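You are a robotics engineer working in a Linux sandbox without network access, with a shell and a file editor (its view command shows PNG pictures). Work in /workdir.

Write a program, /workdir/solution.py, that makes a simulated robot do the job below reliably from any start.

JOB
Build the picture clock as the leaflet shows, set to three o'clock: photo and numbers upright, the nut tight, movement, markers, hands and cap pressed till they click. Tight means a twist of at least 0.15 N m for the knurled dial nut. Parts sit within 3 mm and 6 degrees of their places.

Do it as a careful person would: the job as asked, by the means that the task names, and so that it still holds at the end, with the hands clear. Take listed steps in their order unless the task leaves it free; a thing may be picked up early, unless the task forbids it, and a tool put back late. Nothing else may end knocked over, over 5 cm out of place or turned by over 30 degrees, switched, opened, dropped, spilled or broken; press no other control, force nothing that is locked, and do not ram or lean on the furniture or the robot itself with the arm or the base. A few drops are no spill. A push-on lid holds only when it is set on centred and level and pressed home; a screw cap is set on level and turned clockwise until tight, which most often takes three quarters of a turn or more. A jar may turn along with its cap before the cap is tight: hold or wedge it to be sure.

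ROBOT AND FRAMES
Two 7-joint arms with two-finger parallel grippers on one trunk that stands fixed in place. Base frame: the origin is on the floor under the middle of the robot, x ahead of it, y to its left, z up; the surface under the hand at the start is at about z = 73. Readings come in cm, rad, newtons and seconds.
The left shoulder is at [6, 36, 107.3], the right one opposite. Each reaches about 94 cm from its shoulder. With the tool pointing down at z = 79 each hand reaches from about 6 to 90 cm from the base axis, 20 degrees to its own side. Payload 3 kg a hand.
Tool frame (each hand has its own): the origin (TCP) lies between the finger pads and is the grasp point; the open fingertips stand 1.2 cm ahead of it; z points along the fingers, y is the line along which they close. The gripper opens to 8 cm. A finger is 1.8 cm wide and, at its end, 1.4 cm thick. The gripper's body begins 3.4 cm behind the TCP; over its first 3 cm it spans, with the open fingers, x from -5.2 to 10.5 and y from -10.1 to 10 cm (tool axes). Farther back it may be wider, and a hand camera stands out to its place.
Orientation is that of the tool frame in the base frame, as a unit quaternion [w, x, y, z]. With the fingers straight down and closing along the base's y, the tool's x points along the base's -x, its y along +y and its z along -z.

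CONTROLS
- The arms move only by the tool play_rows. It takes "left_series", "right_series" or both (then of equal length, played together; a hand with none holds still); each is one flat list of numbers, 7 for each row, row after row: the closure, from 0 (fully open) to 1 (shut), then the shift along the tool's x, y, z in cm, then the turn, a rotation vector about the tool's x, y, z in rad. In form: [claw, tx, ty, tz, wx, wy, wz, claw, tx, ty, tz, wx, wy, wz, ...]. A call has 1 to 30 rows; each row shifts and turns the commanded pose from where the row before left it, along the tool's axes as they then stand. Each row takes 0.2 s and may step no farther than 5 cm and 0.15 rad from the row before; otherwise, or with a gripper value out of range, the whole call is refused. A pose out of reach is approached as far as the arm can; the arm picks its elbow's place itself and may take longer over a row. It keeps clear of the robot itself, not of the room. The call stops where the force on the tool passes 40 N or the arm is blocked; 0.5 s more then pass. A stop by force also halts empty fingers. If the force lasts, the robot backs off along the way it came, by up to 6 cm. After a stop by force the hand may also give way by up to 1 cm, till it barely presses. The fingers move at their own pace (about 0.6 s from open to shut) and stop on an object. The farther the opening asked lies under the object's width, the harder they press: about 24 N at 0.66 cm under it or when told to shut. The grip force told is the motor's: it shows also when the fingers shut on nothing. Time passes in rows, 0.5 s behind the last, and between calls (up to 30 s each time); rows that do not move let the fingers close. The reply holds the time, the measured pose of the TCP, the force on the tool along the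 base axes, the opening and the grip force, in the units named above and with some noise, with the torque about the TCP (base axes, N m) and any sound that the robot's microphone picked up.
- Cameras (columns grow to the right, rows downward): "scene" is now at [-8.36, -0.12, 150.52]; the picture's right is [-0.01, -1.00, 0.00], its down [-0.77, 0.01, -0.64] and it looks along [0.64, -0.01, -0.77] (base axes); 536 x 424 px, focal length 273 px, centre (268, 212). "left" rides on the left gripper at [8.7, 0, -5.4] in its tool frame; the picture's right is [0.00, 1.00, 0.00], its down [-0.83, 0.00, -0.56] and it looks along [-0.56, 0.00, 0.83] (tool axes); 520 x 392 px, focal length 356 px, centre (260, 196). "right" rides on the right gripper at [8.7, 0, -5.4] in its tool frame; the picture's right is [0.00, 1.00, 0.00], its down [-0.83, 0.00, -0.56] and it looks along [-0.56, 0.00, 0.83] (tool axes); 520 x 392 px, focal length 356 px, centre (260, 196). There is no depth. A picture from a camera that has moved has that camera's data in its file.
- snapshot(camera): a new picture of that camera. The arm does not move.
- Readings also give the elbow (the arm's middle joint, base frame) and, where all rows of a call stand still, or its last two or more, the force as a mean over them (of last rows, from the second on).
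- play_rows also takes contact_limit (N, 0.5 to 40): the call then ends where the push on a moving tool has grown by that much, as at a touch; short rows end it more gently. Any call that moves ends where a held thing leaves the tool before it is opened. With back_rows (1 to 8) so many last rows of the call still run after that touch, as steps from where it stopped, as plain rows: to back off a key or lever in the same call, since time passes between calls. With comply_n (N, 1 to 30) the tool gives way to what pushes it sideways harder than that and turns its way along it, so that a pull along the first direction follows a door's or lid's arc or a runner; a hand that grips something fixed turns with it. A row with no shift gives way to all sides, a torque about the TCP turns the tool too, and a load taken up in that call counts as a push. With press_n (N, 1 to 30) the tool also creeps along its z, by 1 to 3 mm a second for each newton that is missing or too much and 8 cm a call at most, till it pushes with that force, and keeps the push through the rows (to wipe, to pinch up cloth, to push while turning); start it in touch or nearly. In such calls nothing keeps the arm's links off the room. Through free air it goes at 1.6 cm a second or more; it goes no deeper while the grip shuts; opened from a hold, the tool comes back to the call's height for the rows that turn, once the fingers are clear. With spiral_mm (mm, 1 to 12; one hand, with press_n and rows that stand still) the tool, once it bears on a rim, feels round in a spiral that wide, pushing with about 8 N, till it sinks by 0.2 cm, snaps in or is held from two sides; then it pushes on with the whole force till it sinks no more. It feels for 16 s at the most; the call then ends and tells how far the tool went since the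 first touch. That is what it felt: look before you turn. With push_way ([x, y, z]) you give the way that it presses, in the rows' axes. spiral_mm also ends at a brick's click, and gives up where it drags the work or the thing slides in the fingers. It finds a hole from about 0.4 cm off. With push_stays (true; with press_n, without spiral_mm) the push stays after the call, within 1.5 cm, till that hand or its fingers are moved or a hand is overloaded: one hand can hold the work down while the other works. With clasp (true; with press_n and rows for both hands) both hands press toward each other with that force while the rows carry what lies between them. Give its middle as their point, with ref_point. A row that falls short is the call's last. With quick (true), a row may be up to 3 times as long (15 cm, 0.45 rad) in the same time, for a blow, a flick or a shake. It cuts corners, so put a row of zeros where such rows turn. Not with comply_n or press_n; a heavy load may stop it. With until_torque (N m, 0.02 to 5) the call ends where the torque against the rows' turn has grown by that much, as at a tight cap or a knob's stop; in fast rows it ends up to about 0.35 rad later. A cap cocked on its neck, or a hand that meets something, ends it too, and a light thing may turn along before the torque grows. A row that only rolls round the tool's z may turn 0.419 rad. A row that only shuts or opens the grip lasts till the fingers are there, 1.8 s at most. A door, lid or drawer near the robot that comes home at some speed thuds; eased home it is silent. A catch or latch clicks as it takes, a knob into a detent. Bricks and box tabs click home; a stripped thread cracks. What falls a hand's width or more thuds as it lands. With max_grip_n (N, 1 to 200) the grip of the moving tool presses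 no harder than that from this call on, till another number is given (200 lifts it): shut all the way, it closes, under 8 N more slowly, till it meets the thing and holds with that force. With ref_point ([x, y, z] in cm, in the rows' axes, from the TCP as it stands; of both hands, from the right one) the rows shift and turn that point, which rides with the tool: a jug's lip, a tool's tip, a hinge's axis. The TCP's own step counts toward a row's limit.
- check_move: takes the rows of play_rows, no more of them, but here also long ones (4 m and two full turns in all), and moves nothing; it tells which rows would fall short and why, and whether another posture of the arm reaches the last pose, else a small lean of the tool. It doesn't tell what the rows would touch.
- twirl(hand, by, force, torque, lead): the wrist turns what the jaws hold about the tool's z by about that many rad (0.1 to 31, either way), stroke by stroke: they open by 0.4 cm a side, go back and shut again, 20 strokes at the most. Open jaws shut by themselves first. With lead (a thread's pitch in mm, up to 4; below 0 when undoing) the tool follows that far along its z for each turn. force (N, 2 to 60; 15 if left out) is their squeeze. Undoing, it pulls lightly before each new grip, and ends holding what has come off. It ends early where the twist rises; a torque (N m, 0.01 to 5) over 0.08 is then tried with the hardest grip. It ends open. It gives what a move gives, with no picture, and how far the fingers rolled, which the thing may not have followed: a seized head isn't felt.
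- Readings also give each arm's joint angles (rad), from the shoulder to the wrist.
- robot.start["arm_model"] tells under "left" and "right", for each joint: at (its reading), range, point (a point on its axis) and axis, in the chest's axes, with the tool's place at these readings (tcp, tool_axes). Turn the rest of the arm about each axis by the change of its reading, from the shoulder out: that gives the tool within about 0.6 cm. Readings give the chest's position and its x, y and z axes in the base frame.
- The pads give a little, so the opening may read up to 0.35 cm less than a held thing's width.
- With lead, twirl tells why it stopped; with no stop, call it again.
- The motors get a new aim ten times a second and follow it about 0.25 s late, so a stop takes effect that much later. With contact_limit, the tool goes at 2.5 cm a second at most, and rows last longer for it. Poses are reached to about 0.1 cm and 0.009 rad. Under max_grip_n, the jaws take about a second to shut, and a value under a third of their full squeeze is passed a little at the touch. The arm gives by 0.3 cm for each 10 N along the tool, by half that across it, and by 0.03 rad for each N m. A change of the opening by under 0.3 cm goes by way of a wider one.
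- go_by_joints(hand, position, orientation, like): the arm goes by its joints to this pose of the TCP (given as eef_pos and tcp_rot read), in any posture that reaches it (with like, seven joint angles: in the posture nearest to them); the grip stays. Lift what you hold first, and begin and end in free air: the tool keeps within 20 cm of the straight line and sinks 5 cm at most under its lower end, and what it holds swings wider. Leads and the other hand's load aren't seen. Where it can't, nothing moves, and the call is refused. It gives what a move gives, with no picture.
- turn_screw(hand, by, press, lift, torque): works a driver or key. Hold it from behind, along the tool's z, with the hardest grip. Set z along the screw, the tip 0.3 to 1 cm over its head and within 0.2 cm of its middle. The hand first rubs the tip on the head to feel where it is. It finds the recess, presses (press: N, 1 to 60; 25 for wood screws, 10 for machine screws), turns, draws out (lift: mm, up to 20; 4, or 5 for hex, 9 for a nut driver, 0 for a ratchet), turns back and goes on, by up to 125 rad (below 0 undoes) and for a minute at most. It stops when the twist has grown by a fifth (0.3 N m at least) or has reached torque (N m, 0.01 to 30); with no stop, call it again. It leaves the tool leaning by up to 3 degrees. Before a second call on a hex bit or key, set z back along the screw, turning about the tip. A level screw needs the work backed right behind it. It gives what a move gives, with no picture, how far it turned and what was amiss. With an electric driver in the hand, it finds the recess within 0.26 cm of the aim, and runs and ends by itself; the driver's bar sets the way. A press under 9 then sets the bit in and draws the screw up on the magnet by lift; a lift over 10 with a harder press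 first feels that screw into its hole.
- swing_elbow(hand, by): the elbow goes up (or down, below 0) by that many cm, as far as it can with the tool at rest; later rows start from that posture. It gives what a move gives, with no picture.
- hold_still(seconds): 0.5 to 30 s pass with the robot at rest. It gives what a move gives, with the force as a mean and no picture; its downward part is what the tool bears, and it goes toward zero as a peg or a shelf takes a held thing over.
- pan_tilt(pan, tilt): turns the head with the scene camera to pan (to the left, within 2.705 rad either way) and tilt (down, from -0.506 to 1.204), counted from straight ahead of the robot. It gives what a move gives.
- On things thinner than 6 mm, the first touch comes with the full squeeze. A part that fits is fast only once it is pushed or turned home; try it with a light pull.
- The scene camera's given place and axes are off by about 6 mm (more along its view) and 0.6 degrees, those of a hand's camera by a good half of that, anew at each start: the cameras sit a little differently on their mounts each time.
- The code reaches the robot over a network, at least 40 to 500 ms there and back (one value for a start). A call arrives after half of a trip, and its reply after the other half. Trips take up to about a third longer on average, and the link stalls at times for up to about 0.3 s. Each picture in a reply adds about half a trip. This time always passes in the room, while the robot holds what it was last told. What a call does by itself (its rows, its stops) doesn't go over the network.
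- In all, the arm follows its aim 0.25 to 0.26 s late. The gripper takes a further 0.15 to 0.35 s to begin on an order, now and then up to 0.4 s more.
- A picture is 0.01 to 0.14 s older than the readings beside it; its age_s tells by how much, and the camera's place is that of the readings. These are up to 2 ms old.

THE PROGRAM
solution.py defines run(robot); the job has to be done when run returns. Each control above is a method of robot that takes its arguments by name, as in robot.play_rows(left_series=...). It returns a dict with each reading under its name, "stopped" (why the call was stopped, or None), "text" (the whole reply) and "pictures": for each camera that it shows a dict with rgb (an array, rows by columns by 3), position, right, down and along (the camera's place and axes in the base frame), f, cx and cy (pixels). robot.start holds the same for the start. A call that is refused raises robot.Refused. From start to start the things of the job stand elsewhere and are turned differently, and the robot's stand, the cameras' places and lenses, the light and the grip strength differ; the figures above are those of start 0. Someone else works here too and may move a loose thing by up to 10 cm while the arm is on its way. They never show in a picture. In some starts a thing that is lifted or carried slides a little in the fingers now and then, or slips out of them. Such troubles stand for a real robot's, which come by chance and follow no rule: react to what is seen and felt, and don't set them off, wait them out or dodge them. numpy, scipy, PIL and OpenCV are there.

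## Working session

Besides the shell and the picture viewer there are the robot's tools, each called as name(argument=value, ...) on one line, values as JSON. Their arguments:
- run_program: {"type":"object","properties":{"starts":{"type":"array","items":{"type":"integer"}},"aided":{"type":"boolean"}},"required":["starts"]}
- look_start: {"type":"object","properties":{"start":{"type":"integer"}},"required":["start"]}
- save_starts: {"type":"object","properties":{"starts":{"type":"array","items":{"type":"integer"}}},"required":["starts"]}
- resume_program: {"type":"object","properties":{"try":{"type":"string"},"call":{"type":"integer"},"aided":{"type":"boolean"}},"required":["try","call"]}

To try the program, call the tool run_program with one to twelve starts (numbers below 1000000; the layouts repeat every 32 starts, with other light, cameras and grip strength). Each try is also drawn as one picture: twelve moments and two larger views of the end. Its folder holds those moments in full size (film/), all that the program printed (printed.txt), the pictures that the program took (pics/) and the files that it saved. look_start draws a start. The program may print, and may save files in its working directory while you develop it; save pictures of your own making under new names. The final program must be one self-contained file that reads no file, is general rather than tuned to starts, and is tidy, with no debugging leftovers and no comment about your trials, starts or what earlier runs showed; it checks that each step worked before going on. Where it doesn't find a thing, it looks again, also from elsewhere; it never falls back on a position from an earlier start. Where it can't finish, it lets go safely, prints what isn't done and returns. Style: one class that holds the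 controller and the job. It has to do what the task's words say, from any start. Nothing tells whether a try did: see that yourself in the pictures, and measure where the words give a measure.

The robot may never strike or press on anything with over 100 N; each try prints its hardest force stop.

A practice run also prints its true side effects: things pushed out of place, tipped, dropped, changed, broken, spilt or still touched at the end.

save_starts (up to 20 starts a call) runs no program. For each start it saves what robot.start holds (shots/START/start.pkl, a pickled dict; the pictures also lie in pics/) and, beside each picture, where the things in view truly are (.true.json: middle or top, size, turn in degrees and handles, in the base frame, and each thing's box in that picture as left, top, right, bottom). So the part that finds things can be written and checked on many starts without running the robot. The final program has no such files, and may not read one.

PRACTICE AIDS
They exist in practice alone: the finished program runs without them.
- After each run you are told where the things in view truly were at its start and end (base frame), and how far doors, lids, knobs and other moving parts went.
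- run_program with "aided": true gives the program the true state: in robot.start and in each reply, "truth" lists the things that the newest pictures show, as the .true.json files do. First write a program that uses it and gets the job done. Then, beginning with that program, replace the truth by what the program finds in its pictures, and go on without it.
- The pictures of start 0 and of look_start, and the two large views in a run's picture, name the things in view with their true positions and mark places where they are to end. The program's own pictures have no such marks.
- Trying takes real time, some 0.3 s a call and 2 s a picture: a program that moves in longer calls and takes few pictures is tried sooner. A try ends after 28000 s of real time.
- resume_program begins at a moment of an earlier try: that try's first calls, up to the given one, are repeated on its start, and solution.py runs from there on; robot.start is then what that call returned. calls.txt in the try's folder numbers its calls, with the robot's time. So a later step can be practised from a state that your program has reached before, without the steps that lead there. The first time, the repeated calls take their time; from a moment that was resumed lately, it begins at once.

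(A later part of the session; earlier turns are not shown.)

```bash
cd /workdir; ls; cat lg.sh; cat mk.sh; wc -l dev/[a-e]_*.py dev/z_debug.py
```

```text
dev
dev_bak20
ed.py
lg.sh
mk.sh
pics
runs
shots
solution.py
start0
v
L () 
{ 
    grep -v '^ *[0-9]* *[0-9]*     [a-z]*[0-9]*\[' runs/$1/log.txt | sed 's/stopped in row \([0-9]*\) ([a-z]* hand): /row \1 /; s/the force on the tool changed by as much as was asked.*pose[a-z ]*/TOUCH/; s/the force on the tool passed its limit at 40 N.*/FORCE40/' | cut -c1-${2:-200}
}
S(){ L $1 ${2:-175} | grep -v "contact_limit': [45]} .*w [0-9.]* $" | sed 's/TRUE [a-z ]*/T /; s/play_rows //; s/contact_limit/cl/; s/it sank and bears again.*heard/SANK/; s/it sank and bears again.*/SANK/; s/ 73.00 / /'; }
#!/bin/bash
# mk.sh [dev [run call] | final]
cd /workdir
if [ "$1" = final ]; then cat dev/[a-e]_*.py | grep -v '#DBG' > solution.py
else cat dev/[a-e]_*.py dev/z_debug.py > solution.py
 [ -n "$2" ] && sed -i "s/^RESUME = None/RESUME = ('$2', $3)/" solution.py
fi
python -c "import ast;ast.parse(open('/workdir/solution.py').read())"; wc -l solution.py
  220 dev/a_geometry.py
  227 dev/b_vision.py
  357 dev/c_scene.py
  252 dev/d_reach.py
  564 dev/e_job.py
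   95 dev/z_debug.py
 1715 total
```

```bash
cd /workdir; cat dev/e_job.py
```

```text
# ---------------------------------------------------------------- the robot at work

SURVEY = [(x, y, yaw, pitch) for x, yaw, pitch, ys in (
    (66, -1.5, 0, (-29,)), (48, -1.5, 0, (-29,)), (58, -0.7, -0.05, (-28, -18, -8, 2)),
    (58, 0.7, -0.05, (-2, -12, -22, -32)), (36, 0, -0.2, (-32, -21, -10, 1))) for y in ys]
NUT_TORQUE = 0.25
GIVE = 0.03  # cm that the arm gives for each newton


class ClockBuilder:
    """Moves the arms, keeps track of the parts and works through the leaflet's steps.

    A step that goes wrong raises RuntimeError; the hand is then freed and the step is tried afresh.
    """

    def __init__(self, robot):
        self.robot, self.reading = robot, robot.start
        self.closure = dict.fromkeys(SIDES, 0.0)
        self.hand = "right"
        self.cameras = {}
        self.case = self.rack = self.walls = self.obstacles = self.held = None
        self.steps, self.fitted, self.loose = [], [], []
        self.leads, self.blind_spots = [], []
        self.mapped = False
        self.clicks = 0

    # -------- arms

    def tool(self, hand=None):
        hand = hand or self.hand
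        turn = Rotation.from_quat(np.roll(self.reading[f"{hand}_tcp_rot"], -1)).as_rotvec()
        return rigid(self.reading[f"{hand}_eef_pos"], turn)

    def width(self):
        return self.reading[f"{self.hand}_width"]

    def note(self, reply):
        """Keeps a reply's readings and counts the clicks heard. True if nothing stopped the call."""
        self.reading = reply
        words = re.findall("[a-z]+", reply["text"])
        self.clicks += words.count("snap") - words.count("pop")
        return not reply["stopped"]

    def series(self, hand, poses):
        """The argument of play_rows that leads through the poses."""
        steps = [inverse(first) @ second for first, second in zip(poses, poses[1:])]
        rows = [(self.closure[hand], *step[:3, 3], *turn_between(np.eye(4), step)) for step in steps]
        return {f"{hand}_series": [float(value) for row in rows for value in row]}

    def play(self, poses, **options):
        """Plays the hand through the poses. True if it got to the last one."""
        for first in range(0, len(poses) - 1, 30):
            done = self.note(self.robot.play_rows(**self.series(self.hand, poses[first:first + 31]), **options))
            if self.held and self.width() < 0.3:
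                self.leads += [self.tool()[:3, 3], poses[first][:3, 3]]
                self.held = None
                raise RuntimeError("the part slipped out of the fingers")
            if not done:
                return False
        return True

    def move(self, goals, step=4.0):
        """Moves through free air, coming to rest at each goal."""
        poses = [self.tool()]
        for goal in goals:
            if goal is goals[-1] or np.abs(goal - poses[-1]).max() > 0.01:
                poses += path(self.hand, poses[-1], goal, step) + [goal]
        if not self.play(poses):
            raise RuntimeError(f"the arm was stopped: {self.reading['stopped']}")
        if np.linalg.norm(self.tool()[:3, 3] - goals[-1][:3, 3]) > 1.0:
            raise RuntimeError("the arm fell short")

    def settle(self, goal):
        """Makes up for the arm's friction with a few small corrections."""
        for _ in range(3):
            if np.abs(goal - self.tool())[:3, 3].max() > 0.04 or np.linalg.norm(turn_between(self.tool(), goal)) > 0.005:
                self.move([goal], 1.5)

    def creep(self, goal, limit, step=0.25):
        """Goes slowly toward the goal. False if a touch of limit newtons came first."""
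        return self.play(sweep(self.hand, self.tool(), [goal, goal], step), contact_limit=limit)

    def grip(self, width):
        self.closure[self.hand] = 1 - width / 8
        self.play([self.tool()] * 2)

    def rise(self, by):
        self.move([raised(self.tool(), by)], 1.5)

    def travel(self, goal, opening=None):
        """Takes the hand and its load to the goal, over all that stands between."""
        load = finger_points(max(self.width(), opening or 0))
        if self.held:
            load = np.vstack([load, carry(self.held.pose, SHAPES[self.held.part.kind].points)])
        waypoints = route(self.hand, self.tool(), goal, load, self.room())
        if opening:
            self.closure[self.hand] = 1 - opening / 8
        self.move(waypoints, 3.0 if self.held else 4.0)

    def use(self, hand):
        """Makes this the working hand; the other one goes out of its way."""
        for self.hand in SIDES:
            if self.hand != hand and gap(self.tool(), PARKED[self.hand]) > 2:
                self.travel(PARKED[self.hand])
        self.hand = hand

    def within_reach(self, hand, goals):
        self.use(hand)
        poses = sweep(hand, self.tool(), goals, 100, 1.0)
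        return "every row is in reach" in self.robot.check_move(**self.series(hand, poses))["text"]

    # -------- what stands where

    def boards(self):
        """What parts can lie on."""
        photo = [(SHAPES["photo"], self.case @ step.seat) for step in self.fitted if step.kind == "photo"]
        return [(SHAPES["case"], self.case), (SHAPES["rack"], self.rack)] + photo

    def built(self):
        return [(SHAPES[step.kind], self.case @ step.seat) for step in self.fitted]

    def solids(self, without=None):
        return (self.boards()[:2] + self.built() + [(SHAPES["hanger"], self.case)]
                + [solid_of(part) for part in self.loose if part is not without])

    def heights(self, without=None):
        return np.maximum(self.obstacles, relief(self.solids(without)))

    def room(self, without=None):
        return widened(self.heights(without))

    def sockets(self):
        return np.vstack([carry(pose, np.c_[holes, np.zeros(len(holes))])[:, :2] for pose, holes in (
            (self.case, [*TILE_HOLES.values(), *STUD_HOLES]), (self.rack, RACK_ROUND_HOLES + RACK_SQUARE_HOLES))])

    def kinds_left(self):
        return list(dict.fromkeys(step.kind for step in self.steps[len(self.fitted):]))

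    def forget(self, part):
        self.loose = [other for other in self.loose if other is not part]

    # -------- looking

    def picture(self, hand):
        return self.robot.snapshot(camera=hand)["pictures"][hand]

    def look(self):
        return make_view(self.picture(self.hand), self.hand, self.width(), self.cameras[self.hand])

    def look_at(self, point, earlier=(), distance=27):
        """A view of the point from the best place within reach, away from the earlier views' places."""
        tools = np.array([viewing_pose(point, yaw, pitch, distance) for yaw in turns(12) for pitch in (-0.4, -0.15, 0.15, 0.45)])
        eyes = (tools @ MOUNT)[:, :3, 3]
        cost = (np.tile([0, 0.2, 0.6, 1.2], 12) + 10 * (tools[:, 0, 3] > 78)
                + [5 * hidden(point[None], eye, self.boards())[0] for eye in eyes]
                + sum(3 * np.exp(-((eyes - view.eye) ** 2).sum(1) / 100) for view in earlier))
        room, options = self.room(), []
        for hand in SIDES:
            turn = np.abs(posture(hand, tools).yaw - posture(hand, self.tool(hand)[None]).yaw)
            total = cost + effort(hand, tools, 8, room) + 0.15 * turn + 0.5 * (hand != self.hand)
            options += [(total[k], hand, k) for k in np.flatnonzero(np.isfinite(total))]
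        for _, hand, k in sorted(options)[:5]:
            if self.within_reach(hand, [tools[k]]):
                self.travel(tools[k], 8)
                return [self.look()]
        return []

    def scan(self):
        """Both hands take pictures of the table from well above it."""
        pictures = {hand: [] for hand in SIDES}
        self.closure = dict.fromkeys(SIDES, 0.0)
        for x, y, yaw, pitch in SURVEY:
            goals = {"left": tool_pose((0, 0, 0), yaw, pitch), "right": tool_pose((0, 0, 0), yaw or min(0, y / 64), pitch)}
            ways = {hand: sweep(hand, self.tool(hand), [shifted(goal, (x, y + 42 * (hand == "left"), 105) - (goal @ MOUNT)[:3, 3])], 4.5)
                    for hand, goal in goals.items()}
            rows, series = max(map(len, ways.values())) + 1, {}
            for hand, poses in ways.items():
                series.update(self.series(hand, poses + poses[-1:] * (rows - len(poses))))
            if not self.note(self.robot.play_rows(**series)):
                raise RuntimeError(f"the arms were stopped: {self.reading['stopped']}")
            for hand in SIDES:
                pictures[hand].append(self.picture(hand))
        for hand in SIDES:
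            self.cameras.setdefault(hand, Bag(fault=np.eye(4), wood=wood_hue(pictures[hand])))
        return [make_view(picture, hand, 8, self.cameras[hand]) for hand in SIDES for picture in pictures[hand]]

    def fit_boards(self, views, case, rack, reaches):
        return calibrate(views, [(SHAPES["case face"], case), (SHAPES["rack"], rack)], self.cameras, reaches)

    def find_boards(self, views):
        case = find_board(views, [*TILE_HOLES.values(), *STUD_HOLES], CASE_TOP, QUARTER)
        rack = find_board(views, RACK_ROUND_HOLES + RACK_SQUARE_HOLES, RACK_TOP, np.pi)
        case, rack = self.fit_boards(views, case, rack, (0.8, 0.6, 0.4, 0.25, 0.15, 0.1))
        if agreement(views, SHAPES["case face"], case) < 0.3:
            raise RuntimeError("the case was not found")
        self.case = upright_case(views, case)
        self.rack = max(rack, rack @ yawed((0, 0, 0), np.pi), key=lambda pose: agreement(views, SHAPES["rack"], pose))
        self.steps = leaflet_steps(self.case)

    def close_views(self, hand, point):
        """Views from all round the point, from as near as the hand works."""
        tools = np.array([tool_pose(point, yaw) for yaw in turns(16)])
        yaws = posture(hand, tools).yaw
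        usable = [k for k in np.argsort(yaws) if effort(hand, tools[k], 8, self.room())[0] < 2]
        views = []
        for k in dict.fromkeys(part[0] for part in (usable, usable[len(usable) // 3:], usable[2 * len(usable) // 3:], usable[-1:]) if part):
            if self.within_reach(hand, [tools[k]]):
                self.travel(tools[k], 8)
                views.append(self.look())
        return views

    def survey(self):
        """Maps the table: the case, the rack, what is in the way, and the loose parts."""
        if self.obstacles is not None:
            self.use(None)
        self.hand, self.mapped = "right", False
        views = self.scan()
        if not self.fitted:
            self.find_boards(views)
        elif not self.case_at(seek_case(views, self.case, self.built())):
            raise RuntimeError("the case was not found")
        self.walls = find_walls(views, self.boards())
        self.take_stock(views, relief(self.boards()[:1]) == 0 if self.obstacles is None else np.ones(CELLS, bool))
        self.obstacles = find_obstacles(views, self.boards(), self.loose, self.walls)
        self.blind_spots = blind_spots(views, self.boards(), self.walls)
        if not self.fitted:
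            views += self.close_views("left", self.rack[:3, 3] + (RACK_TOP + 4.5) * UP)
            views += self.close_views("right", self.case[:3, 3] + (CASE_TOP + 3.5) * UP)
            self.case, self.rack = self.fit_boards(views, self.case, self.rack, (0.25, 0.15, 0.1, 0.07))
        self.mapped = True

    def take_stock(self, views, wanted):
        """Brings the list of loose parts up to date for the wanted cells."""
        boards, wanted = self.boards(), wanted & (distance_to(self.walls > 0) > 0.6) & (PLACES[..., 0] > 30)
        for part in self.loose:
            shown = best_views(views, hub_of(part), boards, 4)
            if shown and wanted[map_cells(hub_of(part))] and merit(shown, part.kind, part.pose, boards) < 0.3:
                self.forget(part)
        known = self.built()[2 * (len(self.fitted) > 1):] + [(SHAPES["hanger"], self.case)] + [solid_of(part) for part in self.loose]
        self.loose += find_parts(views, self.kinds_left(), boards, self.sockets(), wanted, known)

    def search(self, place):
        """Looks from two sides for parts around the place."""
        point, views = np.r_[place[:2], TABLE + 0.8 + relief(self.boards())[map_cells(place)]], []
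        for _ in range(2):
            views += self.look_at(point, views)
        if views:
            self.take_stock(views, away_from(place) < 16)

    def case_at(self, pose):
        if pose is not None:
            self.case = pose
        return pose is not None

    def check_case(self, view, things):
        """Follows the case; if it has been pushed away, looks for it from higher up. True if the view showed it."""
        def blockers(seen):
            return things + ([(SHAPES[self.held.part.kind], seen.tool @ self.held.pose)] if self.held else [])

        guesses = [(shifted(self.case, (x, y, 0)), 0.25) for x, y in [(0, 0), *ring(0.5, count=4)]]
        if self.case_at(follow_case([view], guesses, blockers(view))):
            return True
        self.rise(TABLE + 22 - self.tool()[2, 3])
        view = self.look()
        if not self.case_at(seek_case([view], self.case, blockers(view)[len(things):])):
            self.mapped = False
            raise RuntimeError("the case is not where it was")
        return False

    def check_hold(self, view):
        """Measures how the part sits in the fingers, where it may have slid or swung. True if that could be seen."""
        kind, start = self.held.part.kind, view.tool @ self.held.pose
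        model = SHAPES[kind]
        pinch = view.tool @ rigid(carry(self.held.pose, np.mean(HANDLING[kind].band) * UP))

        def fit(shifts, swings, spread, doubt):
            fits = [refine([view], model, pinch @ rigid((x, 0, z), (0, swing, 0)) @ inverse(pinch) @ start,
                           spread, (0.15, 0.1, 0.05), frame=pinch) for x, z in shifts for swing in swings]
            return max(((agreement([view], model, pose) - doubt, pose) for pose in fits), key=lambda one: one[0])

        around, free = ((0, 0), (0, 0.35), (-0.35, 0), (0.35, 0)), (0.15, 0.08, 0.25, 0.08, 0.15, 0.15)
        fits = [fit(((0, 0), (-0.2, 0), (0.2, 0)), [0], (0.1, 0.03, 0.03, 0.005, 0.01, 0.04), 0),
                fit(around, [0], (0.15, 0.08, 0.2, 0.06, 0.06, 0.12), 0.08), fit(around, (-0.3, 0.3), free, 0.15)]
        if max(score for score, _ in fits) < 0.5:
            fits.append(fit(around, (-1.5, -1.2, -0.9, -0.6, 0.6, 0.9, 1.2, 1.5), free, 0.2))
        log('  fits', *[f'{s:.2f} {dp(self.held.pose, inverse(view.tool) @ p)}' for s, p in fits[:2]], *[f'{s:.2f}' for s, p in fits[2:]])  #DBG
        score, pose = max(fits, key=lambda one: one[0])
        self.held.sure = score > 0.35
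        if self.held.sure:
            self.held.pose = inverse(view.tool) @ pose
        return self.held.sure

    # -------- choosing a part and a way to move it

    def candidates(self, step):
        """The loose parts that are, or on a closer look may be, the step's part; the likeliest first."""
        def doubt(part):
            if part.kind == step.kind and part.number in (step.number, None):
                return (part.number != step.number) + 0.5 * (not upright(part)) + (part.merit < 0.44)
            return 3 - part.merit if KINDS[part.kind].paint == KINDS[step.kind].paint and not part.inspected else np.inf

        near = [part for part in self.loose if doubt(part) < np.inf]
        return sorted(near, key=lambda part: doubt(part) - 0.2 * part.layings - part.merit)

    def in_the_way(self, step):
        """The loose parts that lie on the case where the step's part is to go."""
        taken = distance_to(relief([(SHAPES[step.kind], self.case @ step.seat)]) > 0) < 1.0
        return [part for part in self.loose if (taken & (relief([solid_of(part)]) > 0)).any()]

    def moves(self, part, step):
        """Ways to bring the part to its seat, or else nearer to that by putting it down afresh; the best first."""
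        heights, seat = self.heights(part), self.case @ step.seat
        room, spots = widened(heights), open_spots(heights)
        seats = [seat @ yawed((0, 0, 0), turn) for turn in turns(24 if part.kind in ROUND else 1)]
        seated = Bag(kind=step.kind, pose=seat)
        afresh = min((cost for hand in SIDES for _, cost in pickups(seated, hand, room, manners(seated)[0])), default=9)
        for manner in manners(part):
            ready = part.kind == step.kind and part.number == step.number and upright(part) and not manner.rough
            release, moves = (manner.opening if manner.rough else HANDLING[part.kind].width) + 0.8, []
            for hand in SIDES:
                holds = pickups(part, hand, room, manner)
                direct = [(hold, end, cost) for hold, cost in holds for end in seats if ready]
                aside = [(hold, end, cost + more + afresh + 1.2 + 2 * part.layings * ready)
                         for hold, cost in holds[:8 if upright(part) or manner.rough else None]
                         for end, more in layings(part, hold, spots, heading(seat), manner.rough)]
                for options, final in ((direct, True), (aside, False)):
                    moves += [Bag(final=final, **vars(move), **vars(manner)) for move in cheapest_moves(hand, options, release, room)]
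            yield from sorted(moves, key=lambda move: move.cost)[:24:3]

    def choose(self, step):
        """The part to take and the move for it. Looks again, nearby and then all over, while there is none."""
        surveyed = False
        while True:
            if not self.mapped:
                self.survey()
                surveyed = True
            while self.leads:
                known = list(self.loose)
                self.search(self.leads.pop(0))
                if any(part.kind == step.kind and not any(part is old for old in known) for part in self.loose):
                    self.leads = []
            for part in self.in_the_way(step) + self.candidates(step):
                for move in self.moves(part, step):
                    grasp, end = part.pose @ move.hold, move.end @ move.hold
                    if self.within_reach(move.hand, [raised(grasp, 7), grasp, raised(grasp, 7), raised(end, 6), end]):
                        return part, move
            if surveyed and not self.blind_spots:
                raise LookupError("its part is not to be found within reach")
            self.mapped = bool(self.blind_spots)
            self.leads, self.blind_spots = self.blind_spots, []

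    # -------- handling a part

    def inspect(self, part, move):
        """Comes down over the part and looks at it twice. True if it is what it seemed and lies as it did."""
        before, number, views, blockers = part.pose, part.number, [], self.solids(part)
        self.travel(raised(part.pose @ move.hold, 7), move.opening)
        for height in (7, 2.6):
            reached = not views or self.creep(raised(part.pose @ move.hold, height), 5, 0.5)
            views.append(self.look())
            part.pose = track(views, part, blockers)
            part.merit = merit(views[-1:], part.kind, part.pose, blockers)
            if part.merit < 0.28 or not reached:
                self.forget(part)
                self.leads.append(hub_of(part))
                raise RuntimeError("the part is not where it was")
        spot = spot_at(hub_of(part), KINDS[part.kind].paint, part.width, relief(self.boards()), self.sockets())
        other = identify(views, self.kinds_left(), spot, blockers) if part.kind not in ("movement", "photo") else None
        same = (not other or other.merit < merit(views, part.kind, part.pose, blockers) + 0.04 or other.kind == part.kind
                and abs(lean(other.pose) - lean(part.pose)) < 0.2 and abs(other.pose[2, 3] - part.pose[2, 3]) < 0.3)
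        if not same:
            part.kind, part.pose, part.merit, part.number = other.kind, other.pose, other.merit, None
        read_face(views, part, blockers)
        part.inspected = True
        return same and part.number == number and np.linalg.norm(turn_between(before, part.pose)) < 0.3

    def pick(self, part, move):
        goal, how = part.pose @ move.hold, HANDLING[part.kind]
        self.settle(raised(goal, 2.6))
        self.creep(goal, 4, 0.3)
        if self.tool()[2, 3] - goal[2, 3] < 0.25:
            self.settle(goal)
            self.grip(0)
        self.forget(part)
        if not (0.5 < self.width() < move.opening - 0.15 if move.rough else -0.4 < self.width() - how.width < 0.25):
            self.leads.append(hub_of(part))
            if self.width() > 0.3:
                self.grip(move.opening)
            raise RuntimeError("the fingers did not get the part")
        pose = inverse(self.tool()) @ part.pose
        self.held = Bag(part=part, pose=shifted(pose, (0, -carry(pose, np.mean(how.band) * UP)[1], 0)), sure=not move.rough)
        self.rise(2.5)

    def holding_at(self, pose):
        """The tool pose that puts the held part at this pose."""
        return pose @ inverse(self.held.pose)

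    def release(self):
        width, self.held = self.width(), None
        self.grip(width + 0.9)

    def lay(self, end):
        """Puts the held part down on the table in that pose."""
        part = self.held.part
        self.travel(self.holding_at(raised(end, 2.5)))
        sure = self.held.sure and self.check_hold(self.look())
        goal = self.holding_at(end)
        if effort(self.hand, raised(goal, 0.3), self.width(), self.room())[0] == np.inf:
            goal = shifted(self.tool(), (0, 0, goal[2, 3] - self.tool()[2, 3]))
        self.settle(raised(goal, 1.0))
        if not self.creep(raised(goal, -0.4), 2, 0.15):
            self.move([raised(self.tool(), max(0, GIVE * (self.reading[f"{self.hand}_contact_force"][2] - 1)))])
        part.pose, part.layings = self.tool() @ self.held.pose, part.layings + 1
        self.release()
        self.rise(5)
        if sure and lean(part.pose) < 0.25:
            part.pose = resting(part.kind, 0, heading(part.pose), hub_of(part), TABLE)
            self.loose.append(part)
        else:
            self.leads.append(hub_of(part))

    def press(self, force):
        """Pushes straight down, feeling round for the hole."""
        tool = self.tool()
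        self.play([tool] * 4, press_n=force, spiral_mm=2.5, push_way=[float(value) for value in -tool[2, :3]])

    def push_home(self, step):
        """Lowers the held part into its seat, ledge by ledge. True once it has clicked or, if it has no catch, is down."""
        def above_seat():
            return (self.tool() @ self.held.pose)[2, 3] - (self.case @ step.seat)[2, 3]

        def home():
            return self.clicks > clicks or above_seat() < {"nut": 0.75, "photo": 0.3}.get(step.kind, -np.inf)

        clicks, force = self.clicks, HANDLING[step.kind].force
        for _ in range(4):
            self.creep(raised(self.tool(), -above_seat() - 0.4), 3)
            if not home() and above_seat() < 0.35:
                self.creep(raised(self.tool(), -0.3 - GIVE * force), force, 0.08)
            before = above_seat()
            if not home():
                self.press(force)
            if home() or not 0.3 < above_seat() < before - 0.25:
                break
        return home()

    def insert(self, step, end):
        """Takes the held part to its seat and presses it home."""
        entry, seat, near = HANDLING[step.kind].entry, inverse(self.case) @ end, False
        self.travel(self.holding_at(raised(end, entry + 4)))
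        for _ in range(6):
            view = self.look()
            if not self.check_hold(view):
                raise RuntimeError("the part has turned over in the fingers")
            in_view = self.check_case(view, self.built())
            goal = self.holding_at(self.case @ seat)
            if effort(self.hand, raised(goal, 0.1), self.width(), self.room(), True)[0] == np.inf:
                raise RuntimeError("the hand can't reach the seat with the part as it is held")
            if not in_view:
                self.travel(raised(goal, entry + 4))
            self.settle(raised(goal, entry + 0.7))
            if near and in_view:
                if self.push_home(step):
                    return self.release()
                self.rise(goal[2, 3] + entry + 0.9 - self.tool()[2, 3])
            near = True
        raise RuntimeError("the part would not go into its seat")

    def tighten(self, step):
        """Turns the nut down its thread till it is tight."""
        axis = (self.case @ step.seat)[:3, 3] + 1.45 * UP
        room, yaws = self.room(), turns(24)
        costs = effort(self.hand, [tool_pose(axis + 0.7 * UP, yaw) for yaw in yaws], 3.6, room)
        yaw = yaws[np.argmin(sum(np.roll(np.minimum(costs, 50), k) for k in range(-5, 6)))]
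        for _ in range(6):
            self.grip(3.6)
            self.settle(tool_pose(axis, yaw))
            self.note(self.robot.twirl(hand=self.hand, by=15, force=25, torque=NUT_TORQUE, lead=0.2))
            self.closure[self.hand] = 1 - 3.6 / 8
            if "torque" in (self.reading["stopped"] or ""):
                return
        raise RuntimeError("the nut would not tighten")

    def sits_right(self, step, views):
        """Whether the views show the step's part in its seat, neither raised nor turned."""
        seat, model = self.case @ step.seat, SHAPES[step.kind]
        blockers = self.boards()[:1] + [(SHAPES[other.kind], self.case @ other.seat) for other in self.fitted if other is not step]
        pose = refine(views, model, seat, (0.03, 0.03, 0.3, 0.01, 0.01, 0.2 * (step.kind not in ROUND)), (0.25, 0.15, 0.1, 0.05), blockers, seat)
        log('  verify', step.name, dp(seat, pose), round(agreement(views, model, pose, blockers), 2), true_near(carry(seat, model.middle)))  #DBG
        return agreement(views, model, pose, blockers) > 0.25 and abs(pose[2, 3] - seat[2, 3]) < 0.3 and abs(turn_between(seat, pose)[2]) < 0.1

    def verify(self, step):
        """Looks whether the part has stayed in its seat, if need be from two more sides."""
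        self.rise(6)
        views = [self.look()]
        if self.check_case(views[0], self.built() + [(SHAPES[step.kind], self.case @ step.seat)]) and self.sits_right(step, views):
            return
        for _ in range(2):
            views += self.look_at((self.case @ step.seat)[:3, 3], views, 20)
        if not self.sits_right(step, views[1:]):
            self.leads.append((self.case @ step.seat)[:3, 3])
            raise RuntimeError("the part does not sit right")

    # -------- the job

    def attempt(self, step):
        """One go at the step: it ends with the part fitted, or better placed or better known for the next go."""
        part, move = self.choose(step)
        obstructs = any(part is other for other in self.in_the_way(step))
        if not self.inspect(part, move) or not (obstructs or part.kind == step.kind and part.number in (None, step.number)):
            return self.rise(4)
        self.pick(part, move)
        if not move.final:
            return self.lay(move.end)
        self.insert(step, move.end)
        if step.kind == "nut":
            self.tighten(step)
        self.verify(step)
        self.fitted.append(step)

    def free_hand(self):
        """Lifts the hand clear and puts down what it holds."""
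        self.rise(max(1.0, TABLE + 11 - self.tool()[2, 3]))
        if self.held:
            part, hold, heights = self.held.part, inverse(self.held.pose), self.heights()
            part.pose = self.tool() @ self.held.pose
            options = [(hold, end, cost) for end, cost in layings(part, hold, open_spots(heights), heading(part.pose), not self.held.sure)]
            moves = cheapest_moves(self.hand, options, self.width() + 0.8, widened(heights))
            self.lay(moves[0].end if moves else shifted(part.pose, np.r_[open_spots(heights)[0][0], TABLE + 2] - hub_of(part)))

    def persist(self, action, done, tries):
        """Repeats the action till done() holds, freeing the hand after each setback."""
        trouble = False
        for _ in range(tries):
            try:
                if trouble:
                    self.free_hand()
                    trouble = False
                action()
            except (RuntimeError, self.robot.Refused) as error:
                trouble = True
                print("Setback:", error)
            if done():
                return
        raise LookupError("it failed too often")

    def build(self):
        try:
            self.persist(self.survey, lambda: self.mapped, 3)
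            for count, step in enumerate(self.steps):
                self.persist(lambda: self.attempt(step), lambda: len(self.fitted) > count, 14)
            print("The clock is built and set to three o'clock.")
        except LookupError as error:
            left = [step.name for step in self.steps[len(self.fitted):]] or ["the whole clock"]
            print(f"Gave up on {left[0]}: {error}. Not done: {', '.join(left)}.")
        if self.obstacles is not None:
            self.free_hand()
            self.use(None)


def run(robot):
    ClockBuilder(robot).build()
```

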